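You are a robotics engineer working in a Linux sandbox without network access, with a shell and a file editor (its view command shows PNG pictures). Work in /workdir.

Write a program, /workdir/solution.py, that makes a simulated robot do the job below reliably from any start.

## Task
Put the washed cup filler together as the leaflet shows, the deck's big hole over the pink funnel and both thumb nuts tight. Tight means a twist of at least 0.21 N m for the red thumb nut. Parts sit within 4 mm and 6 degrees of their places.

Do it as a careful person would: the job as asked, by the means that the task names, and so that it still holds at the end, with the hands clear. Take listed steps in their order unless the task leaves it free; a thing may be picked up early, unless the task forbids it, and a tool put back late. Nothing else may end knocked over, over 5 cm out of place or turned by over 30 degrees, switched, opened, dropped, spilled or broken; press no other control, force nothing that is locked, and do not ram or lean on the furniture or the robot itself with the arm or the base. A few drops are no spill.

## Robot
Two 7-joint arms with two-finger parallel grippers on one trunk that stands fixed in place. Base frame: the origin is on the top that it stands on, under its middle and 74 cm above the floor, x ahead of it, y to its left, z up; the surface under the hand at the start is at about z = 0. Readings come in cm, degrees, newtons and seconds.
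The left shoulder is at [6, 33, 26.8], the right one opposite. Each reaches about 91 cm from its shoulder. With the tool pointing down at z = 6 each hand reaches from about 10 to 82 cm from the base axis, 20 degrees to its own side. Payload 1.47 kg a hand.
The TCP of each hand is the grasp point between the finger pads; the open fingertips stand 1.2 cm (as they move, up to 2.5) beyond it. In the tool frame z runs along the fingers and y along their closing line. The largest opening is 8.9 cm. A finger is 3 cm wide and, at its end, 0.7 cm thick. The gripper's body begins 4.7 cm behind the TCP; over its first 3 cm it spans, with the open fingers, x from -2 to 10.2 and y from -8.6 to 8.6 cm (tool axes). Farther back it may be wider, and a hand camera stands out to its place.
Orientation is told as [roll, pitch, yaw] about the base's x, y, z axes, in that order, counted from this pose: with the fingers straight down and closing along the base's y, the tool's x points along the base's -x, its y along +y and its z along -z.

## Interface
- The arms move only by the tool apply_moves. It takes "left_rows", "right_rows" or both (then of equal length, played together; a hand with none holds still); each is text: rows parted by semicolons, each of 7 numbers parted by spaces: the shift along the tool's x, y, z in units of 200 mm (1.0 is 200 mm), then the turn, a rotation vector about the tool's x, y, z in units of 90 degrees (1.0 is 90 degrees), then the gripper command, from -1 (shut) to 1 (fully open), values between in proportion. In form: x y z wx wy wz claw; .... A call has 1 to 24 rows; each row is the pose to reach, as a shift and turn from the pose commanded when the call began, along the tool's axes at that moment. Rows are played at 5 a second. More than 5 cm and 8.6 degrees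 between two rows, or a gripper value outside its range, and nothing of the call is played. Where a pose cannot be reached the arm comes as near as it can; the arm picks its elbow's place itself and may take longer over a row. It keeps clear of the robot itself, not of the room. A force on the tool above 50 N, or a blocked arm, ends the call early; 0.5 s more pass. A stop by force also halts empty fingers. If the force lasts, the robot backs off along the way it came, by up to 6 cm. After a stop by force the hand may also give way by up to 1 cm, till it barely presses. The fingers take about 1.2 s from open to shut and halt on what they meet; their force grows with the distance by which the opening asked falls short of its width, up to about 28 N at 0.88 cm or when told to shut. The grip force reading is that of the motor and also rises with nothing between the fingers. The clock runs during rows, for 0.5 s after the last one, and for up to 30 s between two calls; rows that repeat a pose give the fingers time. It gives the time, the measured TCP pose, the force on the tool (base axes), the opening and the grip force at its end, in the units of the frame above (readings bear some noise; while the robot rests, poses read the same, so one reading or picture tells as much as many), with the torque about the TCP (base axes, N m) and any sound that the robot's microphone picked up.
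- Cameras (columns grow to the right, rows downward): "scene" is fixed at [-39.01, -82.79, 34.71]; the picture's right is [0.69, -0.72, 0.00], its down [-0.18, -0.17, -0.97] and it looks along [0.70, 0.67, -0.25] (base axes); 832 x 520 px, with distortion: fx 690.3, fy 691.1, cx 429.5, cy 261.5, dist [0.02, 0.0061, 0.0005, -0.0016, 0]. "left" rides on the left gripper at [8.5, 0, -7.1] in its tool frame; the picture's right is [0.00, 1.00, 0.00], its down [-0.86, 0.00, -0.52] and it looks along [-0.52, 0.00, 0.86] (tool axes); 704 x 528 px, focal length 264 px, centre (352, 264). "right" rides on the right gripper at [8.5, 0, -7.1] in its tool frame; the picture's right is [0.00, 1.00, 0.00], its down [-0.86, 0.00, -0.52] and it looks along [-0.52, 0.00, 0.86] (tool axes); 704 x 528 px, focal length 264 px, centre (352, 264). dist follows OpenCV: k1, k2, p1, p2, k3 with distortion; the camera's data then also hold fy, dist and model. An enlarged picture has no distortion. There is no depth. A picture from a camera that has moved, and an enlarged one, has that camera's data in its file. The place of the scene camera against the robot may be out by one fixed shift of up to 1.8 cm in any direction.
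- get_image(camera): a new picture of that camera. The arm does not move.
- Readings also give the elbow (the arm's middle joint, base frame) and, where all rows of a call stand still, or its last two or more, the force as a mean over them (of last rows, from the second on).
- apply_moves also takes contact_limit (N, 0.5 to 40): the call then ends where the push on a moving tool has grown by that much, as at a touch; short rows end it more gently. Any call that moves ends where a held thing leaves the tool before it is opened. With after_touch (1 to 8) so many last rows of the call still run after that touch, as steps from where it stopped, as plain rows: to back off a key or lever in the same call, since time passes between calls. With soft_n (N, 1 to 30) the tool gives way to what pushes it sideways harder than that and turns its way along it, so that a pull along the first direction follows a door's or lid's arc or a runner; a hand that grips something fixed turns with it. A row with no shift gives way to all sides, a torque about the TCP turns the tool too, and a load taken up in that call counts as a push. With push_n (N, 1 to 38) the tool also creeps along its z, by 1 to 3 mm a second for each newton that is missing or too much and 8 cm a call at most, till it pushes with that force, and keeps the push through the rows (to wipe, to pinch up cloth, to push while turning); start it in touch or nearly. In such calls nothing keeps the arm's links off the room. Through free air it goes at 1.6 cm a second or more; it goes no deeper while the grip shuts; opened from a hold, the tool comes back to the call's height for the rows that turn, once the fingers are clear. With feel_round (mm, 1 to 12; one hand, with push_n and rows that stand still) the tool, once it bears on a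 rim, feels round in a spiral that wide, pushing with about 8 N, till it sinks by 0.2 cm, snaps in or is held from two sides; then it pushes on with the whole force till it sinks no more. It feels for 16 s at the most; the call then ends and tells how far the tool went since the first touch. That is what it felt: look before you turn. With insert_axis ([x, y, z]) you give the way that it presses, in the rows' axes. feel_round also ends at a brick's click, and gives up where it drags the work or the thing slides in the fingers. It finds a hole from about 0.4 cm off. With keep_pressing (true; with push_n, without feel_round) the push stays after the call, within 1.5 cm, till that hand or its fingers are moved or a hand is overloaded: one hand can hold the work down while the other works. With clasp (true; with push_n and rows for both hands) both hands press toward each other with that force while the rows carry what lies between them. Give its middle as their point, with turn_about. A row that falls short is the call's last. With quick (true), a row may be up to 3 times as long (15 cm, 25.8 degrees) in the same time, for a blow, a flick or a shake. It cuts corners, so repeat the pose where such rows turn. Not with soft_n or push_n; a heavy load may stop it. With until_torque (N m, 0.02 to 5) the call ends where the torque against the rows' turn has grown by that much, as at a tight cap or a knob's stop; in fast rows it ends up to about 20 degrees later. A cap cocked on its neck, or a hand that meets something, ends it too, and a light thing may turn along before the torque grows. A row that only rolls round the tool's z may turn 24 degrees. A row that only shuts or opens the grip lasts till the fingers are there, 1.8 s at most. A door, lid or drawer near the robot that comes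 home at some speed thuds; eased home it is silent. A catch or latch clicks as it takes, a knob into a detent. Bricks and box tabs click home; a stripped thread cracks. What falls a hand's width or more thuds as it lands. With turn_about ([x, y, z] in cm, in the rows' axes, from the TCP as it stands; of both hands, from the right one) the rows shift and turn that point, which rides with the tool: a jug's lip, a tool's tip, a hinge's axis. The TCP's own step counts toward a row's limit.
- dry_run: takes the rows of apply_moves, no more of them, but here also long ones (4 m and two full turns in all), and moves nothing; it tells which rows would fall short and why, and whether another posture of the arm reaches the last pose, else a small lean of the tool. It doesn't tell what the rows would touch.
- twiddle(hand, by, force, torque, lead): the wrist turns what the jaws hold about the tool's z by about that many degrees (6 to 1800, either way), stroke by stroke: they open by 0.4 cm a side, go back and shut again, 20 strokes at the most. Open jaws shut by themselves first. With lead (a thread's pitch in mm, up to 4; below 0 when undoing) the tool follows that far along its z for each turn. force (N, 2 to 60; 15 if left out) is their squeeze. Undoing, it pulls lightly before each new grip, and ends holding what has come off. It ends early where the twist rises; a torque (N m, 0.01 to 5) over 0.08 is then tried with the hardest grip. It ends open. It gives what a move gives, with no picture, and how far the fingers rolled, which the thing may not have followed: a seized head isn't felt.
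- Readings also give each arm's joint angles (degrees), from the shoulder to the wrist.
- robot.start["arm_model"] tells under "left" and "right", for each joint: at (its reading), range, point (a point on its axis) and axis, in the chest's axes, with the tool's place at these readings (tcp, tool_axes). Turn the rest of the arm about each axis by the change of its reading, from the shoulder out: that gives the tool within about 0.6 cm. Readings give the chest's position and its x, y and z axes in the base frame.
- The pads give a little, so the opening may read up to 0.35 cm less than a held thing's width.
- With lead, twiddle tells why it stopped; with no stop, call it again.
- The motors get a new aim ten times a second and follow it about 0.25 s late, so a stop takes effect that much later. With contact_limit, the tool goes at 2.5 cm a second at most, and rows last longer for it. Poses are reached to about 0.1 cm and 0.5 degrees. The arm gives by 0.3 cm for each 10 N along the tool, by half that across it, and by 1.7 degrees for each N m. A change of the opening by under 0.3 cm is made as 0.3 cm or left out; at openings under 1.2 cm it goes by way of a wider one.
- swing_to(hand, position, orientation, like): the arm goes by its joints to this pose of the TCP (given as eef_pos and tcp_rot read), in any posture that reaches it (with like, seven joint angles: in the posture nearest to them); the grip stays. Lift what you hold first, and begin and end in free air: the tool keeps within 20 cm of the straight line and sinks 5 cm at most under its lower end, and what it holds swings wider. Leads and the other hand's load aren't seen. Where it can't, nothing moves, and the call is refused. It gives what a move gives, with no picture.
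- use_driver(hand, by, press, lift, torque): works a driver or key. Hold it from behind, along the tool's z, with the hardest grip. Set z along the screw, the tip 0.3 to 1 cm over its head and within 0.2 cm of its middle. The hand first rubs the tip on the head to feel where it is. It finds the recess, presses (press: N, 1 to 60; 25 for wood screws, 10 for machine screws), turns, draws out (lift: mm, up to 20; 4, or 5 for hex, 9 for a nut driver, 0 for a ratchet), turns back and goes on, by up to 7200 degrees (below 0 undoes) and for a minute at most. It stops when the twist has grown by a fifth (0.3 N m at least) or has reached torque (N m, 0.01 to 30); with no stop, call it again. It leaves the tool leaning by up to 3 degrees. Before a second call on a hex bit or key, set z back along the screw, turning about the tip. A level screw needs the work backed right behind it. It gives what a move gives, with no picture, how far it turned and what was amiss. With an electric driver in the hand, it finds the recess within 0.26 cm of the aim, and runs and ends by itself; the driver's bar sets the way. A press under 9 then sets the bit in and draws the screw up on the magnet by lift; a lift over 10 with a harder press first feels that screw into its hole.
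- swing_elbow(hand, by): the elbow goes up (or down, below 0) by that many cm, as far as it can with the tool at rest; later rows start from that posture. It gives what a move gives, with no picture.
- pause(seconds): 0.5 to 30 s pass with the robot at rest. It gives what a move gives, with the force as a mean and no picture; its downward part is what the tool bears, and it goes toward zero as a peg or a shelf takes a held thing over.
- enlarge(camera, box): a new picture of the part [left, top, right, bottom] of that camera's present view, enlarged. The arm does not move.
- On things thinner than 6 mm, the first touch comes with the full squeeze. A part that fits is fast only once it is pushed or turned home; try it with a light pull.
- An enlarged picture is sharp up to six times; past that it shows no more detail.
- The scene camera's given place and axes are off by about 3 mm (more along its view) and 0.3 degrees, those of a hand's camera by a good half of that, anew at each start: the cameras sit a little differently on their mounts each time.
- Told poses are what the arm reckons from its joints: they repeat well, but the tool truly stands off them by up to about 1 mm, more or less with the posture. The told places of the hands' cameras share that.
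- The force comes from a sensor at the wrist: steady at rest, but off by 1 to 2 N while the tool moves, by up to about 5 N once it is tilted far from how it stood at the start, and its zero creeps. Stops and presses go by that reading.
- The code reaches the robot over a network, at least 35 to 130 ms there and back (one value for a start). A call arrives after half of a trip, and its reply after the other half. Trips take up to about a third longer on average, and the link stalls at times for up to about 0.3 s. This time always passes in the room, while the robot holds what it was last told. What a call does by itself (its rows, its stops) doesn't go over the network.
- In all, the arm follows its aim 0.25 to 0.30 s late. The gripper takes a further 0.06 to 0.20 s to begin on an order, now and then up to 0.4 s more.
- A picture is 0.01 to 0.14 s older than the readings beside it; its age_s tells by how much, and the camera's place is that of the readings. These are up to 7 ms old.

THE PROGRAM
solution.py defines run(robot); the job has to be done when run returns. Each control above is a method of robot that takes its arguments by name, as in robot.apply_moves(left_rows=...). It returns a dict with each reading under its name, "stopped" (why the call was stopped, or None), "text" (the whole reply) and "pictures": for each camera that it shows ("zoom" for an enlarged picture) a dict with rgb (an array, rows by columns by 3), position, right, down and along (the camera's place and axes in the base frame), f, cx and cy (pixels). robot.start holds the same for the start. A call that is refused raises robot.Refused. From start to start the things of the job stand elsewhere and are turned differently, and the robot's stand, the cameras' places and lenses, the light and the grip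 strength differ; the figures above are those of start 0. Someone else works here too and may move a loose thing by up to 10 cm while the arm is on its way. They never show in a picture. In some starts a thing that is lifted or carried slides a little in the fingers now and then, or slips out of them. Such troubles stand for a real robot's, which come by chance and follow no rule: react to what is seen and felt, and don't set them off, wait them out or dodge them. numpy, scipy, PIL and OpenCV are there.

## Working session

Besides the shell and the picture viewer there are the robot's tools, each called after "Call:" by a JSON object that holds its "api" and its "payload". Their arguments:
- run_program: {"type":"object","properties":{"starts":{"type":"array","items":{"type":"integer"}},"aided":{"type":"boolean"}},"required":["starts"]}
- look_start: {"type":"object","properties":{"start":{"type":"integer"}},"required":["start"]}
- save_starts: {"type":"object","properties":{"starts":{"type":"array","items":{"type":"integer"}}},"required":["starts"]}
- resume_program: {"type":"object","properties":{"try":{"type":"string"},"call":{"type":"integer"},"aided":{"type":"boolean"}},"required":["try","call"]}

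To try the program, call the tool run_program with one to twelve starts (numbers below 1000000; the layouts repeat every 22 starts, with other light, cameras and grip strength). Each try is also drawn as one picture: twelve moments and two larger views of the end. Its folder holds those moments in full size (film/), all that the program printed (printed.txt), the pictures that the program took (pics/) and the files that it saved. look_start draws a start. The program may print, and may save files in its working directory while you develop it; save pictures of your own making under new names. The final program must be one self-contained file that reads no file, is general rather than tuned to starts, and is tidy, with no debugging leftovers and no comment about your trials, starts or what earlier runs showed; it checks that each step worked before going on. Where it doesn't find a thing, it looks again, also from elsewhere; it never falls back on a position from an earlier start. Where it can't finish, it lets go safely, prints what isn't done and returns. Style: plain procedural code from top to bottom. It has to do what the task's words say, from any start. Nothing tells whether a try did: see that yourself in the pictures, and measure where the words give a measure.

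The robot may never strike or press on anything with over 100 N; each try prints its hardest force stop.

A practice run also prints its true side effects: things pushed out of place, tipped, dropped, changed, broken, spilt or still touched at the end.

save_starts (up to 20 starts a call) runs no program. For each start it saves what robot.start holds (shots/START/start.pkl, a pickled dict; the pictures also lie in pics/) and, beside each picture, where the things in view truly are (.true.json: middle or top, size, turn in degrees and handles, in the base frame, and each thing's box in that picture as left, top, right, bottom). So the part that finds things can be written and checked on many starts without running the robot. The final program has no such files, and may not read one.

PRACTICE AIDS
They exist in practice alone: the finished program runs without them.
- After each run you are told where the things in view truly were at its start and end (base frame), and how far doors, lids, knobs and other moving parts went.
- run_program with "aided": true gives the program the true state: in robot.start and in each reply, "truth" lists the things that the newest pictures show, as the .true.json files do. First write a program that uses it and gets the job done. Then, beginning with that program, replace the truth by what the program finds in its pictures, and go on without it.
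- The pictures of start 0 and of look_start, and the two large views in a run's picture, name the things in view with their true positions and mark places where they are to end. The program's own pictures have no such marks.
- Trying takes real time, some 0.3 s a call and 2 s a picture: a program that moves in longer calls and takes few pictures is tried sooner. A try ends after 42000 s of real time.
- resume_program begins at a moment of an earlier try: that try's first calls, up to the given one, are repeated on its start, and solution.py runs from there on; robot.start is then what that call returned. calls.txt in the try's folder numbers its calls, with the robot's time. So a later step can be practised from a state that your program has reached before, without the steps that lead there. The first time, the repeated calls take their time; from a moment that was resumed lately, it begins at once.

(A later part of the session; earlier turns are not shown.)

Call:
{"api": "resume_program", "payload": {"try": "042_start14", "call": 470}}

```text
start 14: the program ran to its end; ended at 1027 s after 54 calls; force stops 0; side effects: none; picture: runs/050_start14/film.png
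truly, at the start (base frame, cm): filler frame middle [29.4, -33.0, 9.9], turned -90.0 degrees; filler funnel middle [49.3, 2.2, 2.6], turned -92.0 degrees; filler leg middle [13.1, 4.0, 7.2], turned -78.0 degrees; filler leg middle [17.4, 5.0, 7.2], turned -78.0 degrees; filler leg middle [21.7, 5.9, 7.2], turned -78.0 degrees; filler deck middle [24.3, -11.5, 1.3], turned -50.0 degrees; cup wheel middle [43.0, -12.2, 1.1], turned -78.0 degrees; portion tube middle [13.5, -45.8, 1.4], turned -82.0 degrees; portion tube middle [14.9, -53.5, 1.4], turned -75.0 degrees; portion tube middle [20.8, -60.3, 1.4], turned -103.0 degrees; portion tube middle [24.2, -46.7, 1.4], turned -87.0 degrees; portion tube middle [26.0, -53.4, 1.4], turned -90.0 degrees; portion tube middle [27.1, -59.6, 1.4], turned -82.0 degrees; cover wheel middle [41.0, -52.6, 1.0], turned -65.0 degrees; hopper bridge middle [19.6, -69.5, 0.5], turned -84.0 degrees; filler hopper middle [45.7, -69.5, 4.9], turned -95.0 degrees
truly, at the end (base frame, cm): filler frame middle [29.5, -32.9, 9.9], turned -89.0 degrees; filler funnel middle [22.8, -33.0, 9.6], turned 158.0 degrees; filler leg middle [24.9, -38.3, 7.0], turned -177.0 degrees; filler leg middle [34.1, -32.8, 7.0], turned -126.0 degrees; filler deck middle [27.9, -32.9, 13.8], turned -89.0 degrees; cup wheel middle [27.9, -33.0, 14.2], turned -89.0 degrees; portion tube middle [30.5, -37.5, 14.6], turned -13.0 degrees; portion tube middle [25.4, -37.6, 14.6], turned -55.0 degrees; portion tube middle [30.4, -28.5, 14.6], turned -81.0 degrees; portion tube middle [22.7, -33.1, 14.6], turned -30.0 degrees; portion tube middle [25.2, -28.5, 14.6], turned -28.0 degrees; portion tube middle [33.1, -33.0, 14.6], turned -39.0 degrees; cover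 wheel middle [27.9, -32.9, 16.3], turned -29.0 degrees; hopper bridge middle [33.2, -32.8, 18.0], turned -89.0 degrees; filler hopper middle [45.7, -69.5, 4.9], turned -95.0 degrees; red thumb nut middle [38.3, -32.7, 19.3], turned 79.0 degrees
UNDO right 2.76 5 4 15 30 29 29 -3 10 17 13 -5 3 3 2 3 2 2 2 2 -3
UNDO right 2.76 8 2 19 35 26 25 24 21 19 15 11 10 7 5 3 4 4 4 4 3
```

Call:
{"api": "resume_program", "payload": {"try": "042_start15", "call": 453}}

```text
start 15: the program ran to its end; ended at 992 s after 54 calls; force stops 0; side effects: none; picture: runs/051_start15/film.png
truly, at the start (base frame, cm): filler frame middle [29.4, -13.0, 9.9], turned -90.0 degrees; filler funnel middle [46.2, 23.6, 2.6], turned -84.0 degrees; filler leg middle [14.8, 26.6, 7.2], turned -101.0 degrees; filler leg middle [19.1, 25.8, 7.2], turned -101.0 degrees; filler leg middle [23.5, 25.0, 7.2], turned -101.0 degrees; filler deck middle [24.3, 8.5, 1.3], turned -50.0 degrees; cup wheel middle [43.0, 9.0, 1.1], turned -78.0 degrees; portion tube middle [18.2, -34.5, 1.4], turned -119.0 degrees; portion tube middle [18.9, -43.8, 1.4], turned -84.0 degrees; portion tube middle [20.0, -25.8, 1.4], turned -98.0 degrees; portion tube middle [26.8, -31.8, 1.4], turned -97.0 degrees; portion tube middle [30.2, -46.1, 1.4], turned -91.0 degrees; cover wheel middle [41.0, -32.6, 1.0], turned -65.0 degrees; hopper bridge middle [17.9, -51.8, 0.5], turned -84.0 degrees; filler hopper middle [43.3, -50.3, 4.9], turned -88.0 degrees; red thumb nut middle [29.3, 25.2, 0.8], turned 84.0 degrees
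truly, at the end (base frame, cm): filler frame middle [29.4, -13.0, 9.9], turned -90.0 degrees; filler funnel middle [22.6, -13.0, 9.6], turned -140.0 degrees; filler leg middle [24.7, -18.4, 7.0], turned -131.0 degrees; filler leg middle [33.9, -13.0, 7.0], turned 129.0 degrees; filler deck middle [27.8, -13.0, 13.8], turned -90.0 degrees; cup wheel middle [27.8, -13.1, 14.2], turned -90.0 degrees; portion tube middle [25.2, -17.6, 14.6], turned -90.0 degrees; portion tube middle [30.5, -17.5, 14.6], turned -88.0 degrees; portion tube middle [25.3, -8.6, 14.6], turned -30.0 degrees; portion tube middle [22.5, -13.1, 14.6], turned -16.0 degrees; portion tube middle [33.0, -13.0, 14.6], turned -29.0 degrees; cover wheel middle [27.9, -13.0, 16.3], turned -29.0 degrees; hopper bridge middle [33.1, -13.0, 18.0], turned -90.0 degrees; filler hopper middle [43.3, -50.3, 4.9], turned -88.0 degrees; red thumb nut middle [27.8, -13.0, 19.3], turned 77.0 degrees; filler leaflet middle [60.2, -22.7, 13.3], turned -90.0 degrees
UNDO left 2.75 13 6 11 28 28 27 27 20 9 14 8 -6 5 5 3 2 4 2 2 2
UNDO left 2.75 38 18 27 24 17 14 5 7 7 4 2 -4 2 1 0 0 1 2 1 1
```

Call:
{"api": "resume_program", "payload": {"try": "042_start16", "call": 521}}

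```text
start 16: the program ran to its end; ended at 1041 s after 54 calls; force stops 0; side effects: none; picture: runs/052_start16/film.png
truly, at the start (base frame, cm): filler frame middle [29.4, -23.0, 9.9], turned -90.0 degrees; filler funnel middle [46.4, 13.6, 2.6], turned -82.0 degrees; filler leg middle [13.2, 17.9, 7.2], turned -126.0 degrees; filler leg middle [16.8, 15.3, 7.2], turned -126.0 degrees; filler leg middle [20.3, 12.7, 7.2], turned -126.0 degrees; filler deck middle [24.3, -1.5, 1.3], turned -50.0 degrees; cup wheel middle [43.0, -1.0, 1.1], turned -78.0 degrees; portion tube middle [17.3, -36.6, 1.4], turned -122.0 degrees; portion tube middle [16.5, -45.2, 1.4], turned -69.0 degrees; portion tube middle [7.6, -45.9, 1.4], turned -119.0 degrees; portion tube middle [27.1, -36.2, 1.4], turned -81.0 degrees; portion tube middle [26.8, -43.8, 1.4], turned -104.0 degrees; portion tube middle [24.1, -53.9, 1.4], turned -101.0 degrees; cover wheel middle [41.0, -42.6, 1.0], turned -65.0 degrees; hopper bridge middle [23.5, -62.9, 0.5], turned -89.0 degrees; filler hopper middle [41.9, -59.7, 4.9], turned -99.0 degrees
truly, at the end (base frame, cm): filler frame middle [29.4, -23.0, 9.9], turned -90.0 degrees; filler funnel middle [22.8, -23.0, 9.6], turned -121.0 degrees; filler leg middle [24.8, -28.4, 7.0], turned -156.0 degrees; filler leg middle [34.0, -23.0, 7.0], turned -146.0 degrees; filler deck middle [27.9, -23.0, 13.8], turned -90.0 degrees; cup wheel middle [27.9, -22.9, 14.2], turned -90.0 degrees; portion tube middle [30.5, -27.4, 14.6], turned -72.0 degrees; portion tube middle [22.7, -23.0, 14.6], turned 23.0 degrees; portion tube middle [25.3, -27.4, 14.6], turned 57.0 degrees; portion tube middle [25.3, -18.4, 14.6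], turned -20.0 degrees; portion tube middle [30.5, -18.3, 14.6], turned -54.0 degrees; portion tube middle [33.2, -22.9, 14.6], turned -34.0 degrees; cover wheel middle [27.9, -22.9, 16.3], turned -30.0 degrees; hopper bridge middle [33.1, -22.9, 18.0], turned -90.0 degrees; filler hopper middle [41.9, -59.7, 4.9], turned -99.0 degrees; red thumb nut middle [38.2, -23.0, 19.3], turned 40.0 degrees
UNDO right 2.77 12 5 11 33 25 28 8 -3 5 11 9 6 2 4 2 3 1 3 1 3
UNDO right 2.77 29 23 13 16 12 1 26 38 35 24 14 20 19 14 8 8 4 2 5 3
```

Call:
{"api": "resume_program", "payload": {"try": "042_start17", "call": 544}}

```text
start 17: the program ran to its end; ended at 1087 s after 54 calls; force stops 0; side effects: none; picture: runs/053_start17/film.png
truly, at the start (base frame, cm): filler frame middle [29.4, -23.0, 9.9], turned -90.0 degrees; filler funnel middle [46.0, 17.7, 2.6], turned -84.0 degrees; filler leg middle [21.8, 14.2, 7.2], turned -69.0 degrees; filler leg middle [25.9, 15.8, 7.2], turned -69.0 degrees; filler leg middle [30.0, 17.4, 7.2], turned -69.0 degrees; filler deck middle [24.3, -1.5, 1.3], turned -50.0 degrees; cup wheel middle [42.9, -0.3, 1.1], turned -85.0 degrees; portion tube middle [17.3, -37.1, 1.4], turned -102.0 degrees; portion tube middle [13.9, -44.7, 1.4], turned -105.0 degrees; portion tube middle [21.1, -46.5, 1.4], turned -94.0 degrees; portion tube middle [26.5, -37.5, 1.4], turned -64.0 degrees; portion tube middle [27.7, -44.4, 1.4], turned -90.0 degrees; portion tube middle [27.4, -51.1, 1.4], turned -88.0 degrees; cover wheel middle [41.0, -42.6, 1.0], turned -65.0 degrees; hopper bridge middle [22.4, -60.1, 0.5], turned -103.0 degrees; filler hopper middle [41.4, -59.3, 4.9], turned -88.0 degrees
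truly, at the end (base frame, cm): filler frame middle [29.4, -23.0, 9.9], turned -90.0 degrees; filler funnel middle [22.7, -22.9, 9.6], turned -135.0 degrees; filler leg middle [24.8, -28.3, 7.0], turned -129.0 degrees; filler leg middle [24.7, -17.5, 7.0], turned -9.0 degrees; filler leg middle [34.1, -23.0, 7.0], turned -129.0 degrees; filler deck middle [27.8, -22.9, 13.8], turned -90.0 degrees; cup wheel middle [27.9, -22.9, 14.2], turned -90.0 degrees; portion tube middle [30.4, -27.4, 14.6], turned -51.0 degrees; portion tube middle [25.3, -27.3, 14.6], turned 47.0 degrees; portion tube middle [22.7, -22.8, 14.6], turned -28.0 degrees; portion tube middle [25.2, -18.4, 14.6], turned -5.0 degrees; portion tube middle [30.5, -18.4, 14.6], turned -37.0 degrees; portion tube middle [33.1, -22.9, 14.6], turned -19.0 degrees; cover wheel middle [27.9, -22.9, 16.3], turned -30.0 degrees; hopper bridge middle [33.1, -22.9, 18.0], turned -90.0 degrees; filler hopper middle [41.4, -59.3, 4.9], turned -88.0 degrees
UNDO right 2.77 13 15 7 30 21 27 20 -4 15 -2 -3 7 2 3 3 2 2 1 2 1
UNDO right 2.81 40 36 31 23 18 18 14 11 5 5 3 3 1 2 4 -2 3 3 2 1
```

Call:
{"api": "resume_program", "payload": {"try": "042_start18", "call": 425}}

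```text
start 18: the program ran to its end; ended at 988 s after 54 calls; force stops 0; side effects: none; picture: runs/054_start18/film.png
truly, at the start (base frame, cm): filler frame middle [29.4, -13.0, 9.9], turned -90.0 degrees; filler funnel middle [46.4, 25.9, 2.6], turned -79.0 degrees; filler leg middle [17.7, 24.9, 7.2], turned -65.0 degrees; filler leg middle [21.7, 26.8, 7.2], turned -65.0 degrees; filler leg middle [25.7, 28.7, 7.2], turned -65.0 degrees; filler deck middle [22.0, 8.4, 1.3], turned -48.0 degrees; cup wheel middle [43.0, 9.0, 1.1], turned -78.0 degrees; portion tube middle [9.8, -20.1, 1.4], turned -78.0 degrees; portion tube middle [17.4, -30.7, 1.4], turned -104.0 degrees; portion tube middle [17.7, -38.1, 1.4], turned -66.0 degrees; portion tube middle [25.1, -27.1, 1.4], turned -66.0 degrees; portion tube middle [25.4, -35.4, 1.4], turned -74.0 degrees; portion tube middle [27.1, -46.1, 1.4], turned -76.0 degrees; cover wheel middle [41.0, -32.6, 1.0], turned -65.0 degrees; hopper bridge middle [15.6, -50.2, 0.5], turned -105.0 degrees; filler hopper middle [48.0, -50.5, 4.9], turned -85.0 degrees
truly, at the end (base frame, cm): filler frame middle [29.4, -13.0, 9.9], turned -90.0 degrees; filler funnel middle [22.5, -13.0, 9.6], turned -140.0 degrees; filler leg middle [24.8, -18.4, 7.0], turned -95.0 degrees; filler leg middle [24.7, -7.7, 7.0], turned -45.0 degrees; filler leg middle [34.1, -13.0, 7.0], turned 127.0 degrees; filler deck middle [27.8, -13.0, 13.8], turned -90.0 degrees; cup wheel middle [27.7, -13.0, 14.2], turned -90.0 degrees; portion tube middle [22.5, -13.0, 14.6], turned -110.0 degrees; portion tube middle [30.3, -17.4, 14.6], turned -92.0 degrees; portion tube middle [25.1, -17.6, 14.6], turned 54.0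 degrees; portion tube middle [30.3, -8.6, 14.6], turned 74.0 degrees; portion tube middle [25.0, -8.6, 14.6], turned -86.0 degrees; portion tube middle [32.9, -13.0, 14.6], turned -27.0 degrees; cover wheel middle [27.8, -13.0, 16.3], turned -30.0 degrees; hopper bridge middle [33.0, -12.9, 18.0], turned -90.0 degrees; filler hopper middle [48.0, -50.5, 4.9], turned -85.0 degrees
UNDO left 2.75 9 11 -4 33 36 32 23 19 11 11 11 -4 1 1 -1 2 2 2 2 2
UNDO left 2.75 24 25 26 17 14 15 7 4 6 6 4 3 3 3 2 3 3 4 4 4
```

Call:
{"api": "resume_program", "payload": {"try": "042_start19", "call": 442}}

```text
start 19: the program ran to its end; ended at 1053 s after 54 calls; force stops 0; side effects: none; picture: runs/055_start19/film.png
truly, at the start (base frame, cm): filler frame middle [34.4, -13.0, 9.9], turned -90.0 degrees; filler funnel middle [46.5, 25.9, 2.6], turned -59.0 degrees; filler leg middle [23.9, 29.0, 7.2], turned -130.0 degrees; filler leg middle [27.2, 26.2, 7.2], turned -130.0 degrees; filler leg middle [30.6, 23.4, 7.2], turned -130.0 degrees; filler deck middle [23.9, 8.3, 1.3], turned -43.0 degrees; cup wheel middle [45.5, 9.1, 1.1], turned -85.0 degrees; portion tube middle [14.8, -17.2, 1.4], turned -64.0 degrees; portion tube middle [20.6, -31.2, 1.4], turned -124.0 degrees; portion tube middle [17.3, -41.6, 1.4], turned -74.0 degrees; portion tube middle [30.0, -27.9, 1.4], turned -92.0 degrees; portion tube middle [28.9, -34.4, 1.4], turned -97.0 degrees; portion tube middle [31.1, -41.7, 1.4], turned -120.0 degrees; cover wheel middle [46.0, -32.6, 1.0], turned -65.0 degrees; hopper bridge middle [34.0, -50.5, 0.5], turned -100.0 degrees; filler hopper middle [48.4, -50.0, 4.9], turned -86.0 degrees
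truly, at the end (base frame, cm): filler frame middle [34.4, -12.9, 9.9], turned -90.0 degrees; filler funnel middle [27.6, -12.9, 9.6], turned -109.0 degrees; filler leg middle [29.7, -18.3, 7.0], turned -179.0 degrees; filler leg middle [29.8, -7.5, 7.0], turned 180.0 degrees; filler leg middle [39.0, -12.9, 7.0], turned 120.0 degrees; filler deck middle [32.8, -13.0, 13.8], turned -90.0 degrees; cup wheel middle [32.8, -12.9, 14.2], turned -89.0 degrees; portion tube middle [27.5, -13.0, 14.6], turned -84.0 degrees; portion tube middle [30.2, -17.5, 14.6], turned -52.0 degrees; portion tube middle [35.5, -17.4, 14.6], turned -15.0 degrees; portion tube middle [35.3, -8.3, 14.6], turned -69.0 degrees; portion tube middle [30.0, -8.4, 14.6], turned -46.0 degrees; cover wheel middle [32.8, -13.0, 16.3], turned -29.0 degrees; hopper bridge middle [38.0, -12.9, 18.0], turned -90.0 degrees; filler hopper middle [48.4, -50.0, 4.9], turned -86.0 degrees; red thumb nut middle [32.8, -12.9, 19.3], turned 82.0 degrees
UNDO left 2.75 21 16 -5 35 31 21 21 13 13 7 1 -3 2 3 2 0 2 2 3 2
UNDO left 2.75 18 21 13 8 36 25 26 12 22 10 13 -5 8 2 -3 2 1 2 0 0
```

Call:
{"api": "resume_program", "payload": {"try": "042_start20", "call": 519}}

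```text
start 20: the program ran to its end; ended at 1129 s after 54 calls; force stops 0; side effects: none; picture: runs/056_start20/film.png
truly, at the start (base frame, cm): filler frame middle [34.4, -13.0, 9.9], turned -90.0 degrees; filler funnel middle [51.3, 26.0, 2.6], turned -88.0 degrees; filler leg middle [25.9, 23.7, 7.2], turned -84.0 degrees; filler leg middle [30.3, 24.1, 7.2], turned -84.0 degrees; filler leg middle [34.7, 24.6, 7.2], turned -84.0 degrees; filler deck middle [19.2, 8.2, 1.3], turned -22.0 degrees; cup wheel middle [48.0, 9.0, 1.1], turned -78.0 degrees; portion tube middle [17.4, -25.9, 1.4], turned -103.0 degrees; portion tube middle [26.2, -26.5, 1.4], turned -107.0 degrees; portion tube middle [24.2, -41.7, 1.4], turned -115.0 degrees; portion tube middle [32.7, -27.0, 1.4], turned -90.0 degrees; portion tube middle [31.0, -35.9, 1.4], turned -89.0 degrees; portion tube middle [31.4, -43.0, 1.4], turned -85.0 degrees; cover wheel middle [46.0, -32.6, 1.0], turned -65.0 degrees; hopper bridge middle [26.2, -51.9, 0.5], turned -104.0 degrees; filler hopper middle [49.3, -49.8, 4.9], turned -103.0 degrees
truly, at the end (base frame, cm): filler frame middle [34.4, -13.0, 9.9], turned -90.0 degrees; filler funnel middle [27.5, -13.1, 9.6], turned -138.0 degrees; filler leg middle [29.7, -18.4, 7.0], turned -125.0 degrees; filler leg middle [29.8, -7.7, 7.0], turned -14.0 degrees; filler leg middle [39.0, -13.1, 7.0], turned 130.0 degrees; filler deck middle [32.8, -13.1, 13.8], turned -90.0 degrees; cup wheel middle [32.8, -13.1, 14.2], turned -90.0 degrees; portion tube middle [27.6, -13.2, 14.6], turned 174.0 degrees; portion tube middle [30.1, -17.7, 14.6], turned -54.0 degrees; portion tube middle [35.4, -8.7, 14.6], turned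 39.0 degrees; portion tube middle [30.2, -8.5, 14.6], turned -19.0 degrees; cover wheel middle [32.8, -13.1, 16.3], turned -31.0 degrees; hopper bridge middle [38.1, -13.1, 18.0], turned -90.0 degrees; filler hopper middle [49.3, -49.8, 4.9], turned -103.0 degrees; red thumb nut middle [32.8, -13.0, 19.3], turned 94.0 degrees; red thumb nut middle [43.2, -13.0, 19.3], turned 58.0 degrees
UNDO left 2.75 35 20 26 29 19 18 2 4 -2 0 5 4 2 2 3 2 2 2 2 2
UNDO left 2.75 43 25 35 30 22 22 17 14 7 4 6 3 3 2 4 4 2 3 3 3
```

```bash
cd /workdir && cp old/solution_final_v5.py solution.py && md5sum solution.py runs/042_start21/solution.py
```

```text
2b4703611cb3c933f69d3d5be4bbc5bc  solution.py
2b4703611cb3c933f69d3d5be4bbc5bc  runs/042_start21/solution.py
```

```bash
cd /workdir && md5sum solution.py runs/042_start12/solution.py runs/042_start21/solution.py && python3 -m py_compile solution.py && grep -c '^def run' solution.py && grep -cE 'UNDO|VERIFY|#D$|truth' solution.py; tail -8 solution.py
```

```text
2b4703611cb3c933f69d3d5be4bbc5bc  solution.py
2b4703611cb3c933f69d3d5be4bbc5bc  runs/042_start12/solution.py
2b4703611cb3c933f69d3d5be4bbc5bc  runs/042_start21/solution.py
1
0
            failures += MOST_FAILURES if isinstance(trouble, NotFound) else 1
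    if state['step'] < len(STEPS):
        print('Not done. Still to be fitted: %s.' % ', '.join(step[0] for step in STEPS[state['step']:]))
    for action in (recover, withdraw) if failures else (withdraw,):
        try:
            action()
        except Trouble as trouble:
            print('While taking the hands away, %s.' % trouble)
```

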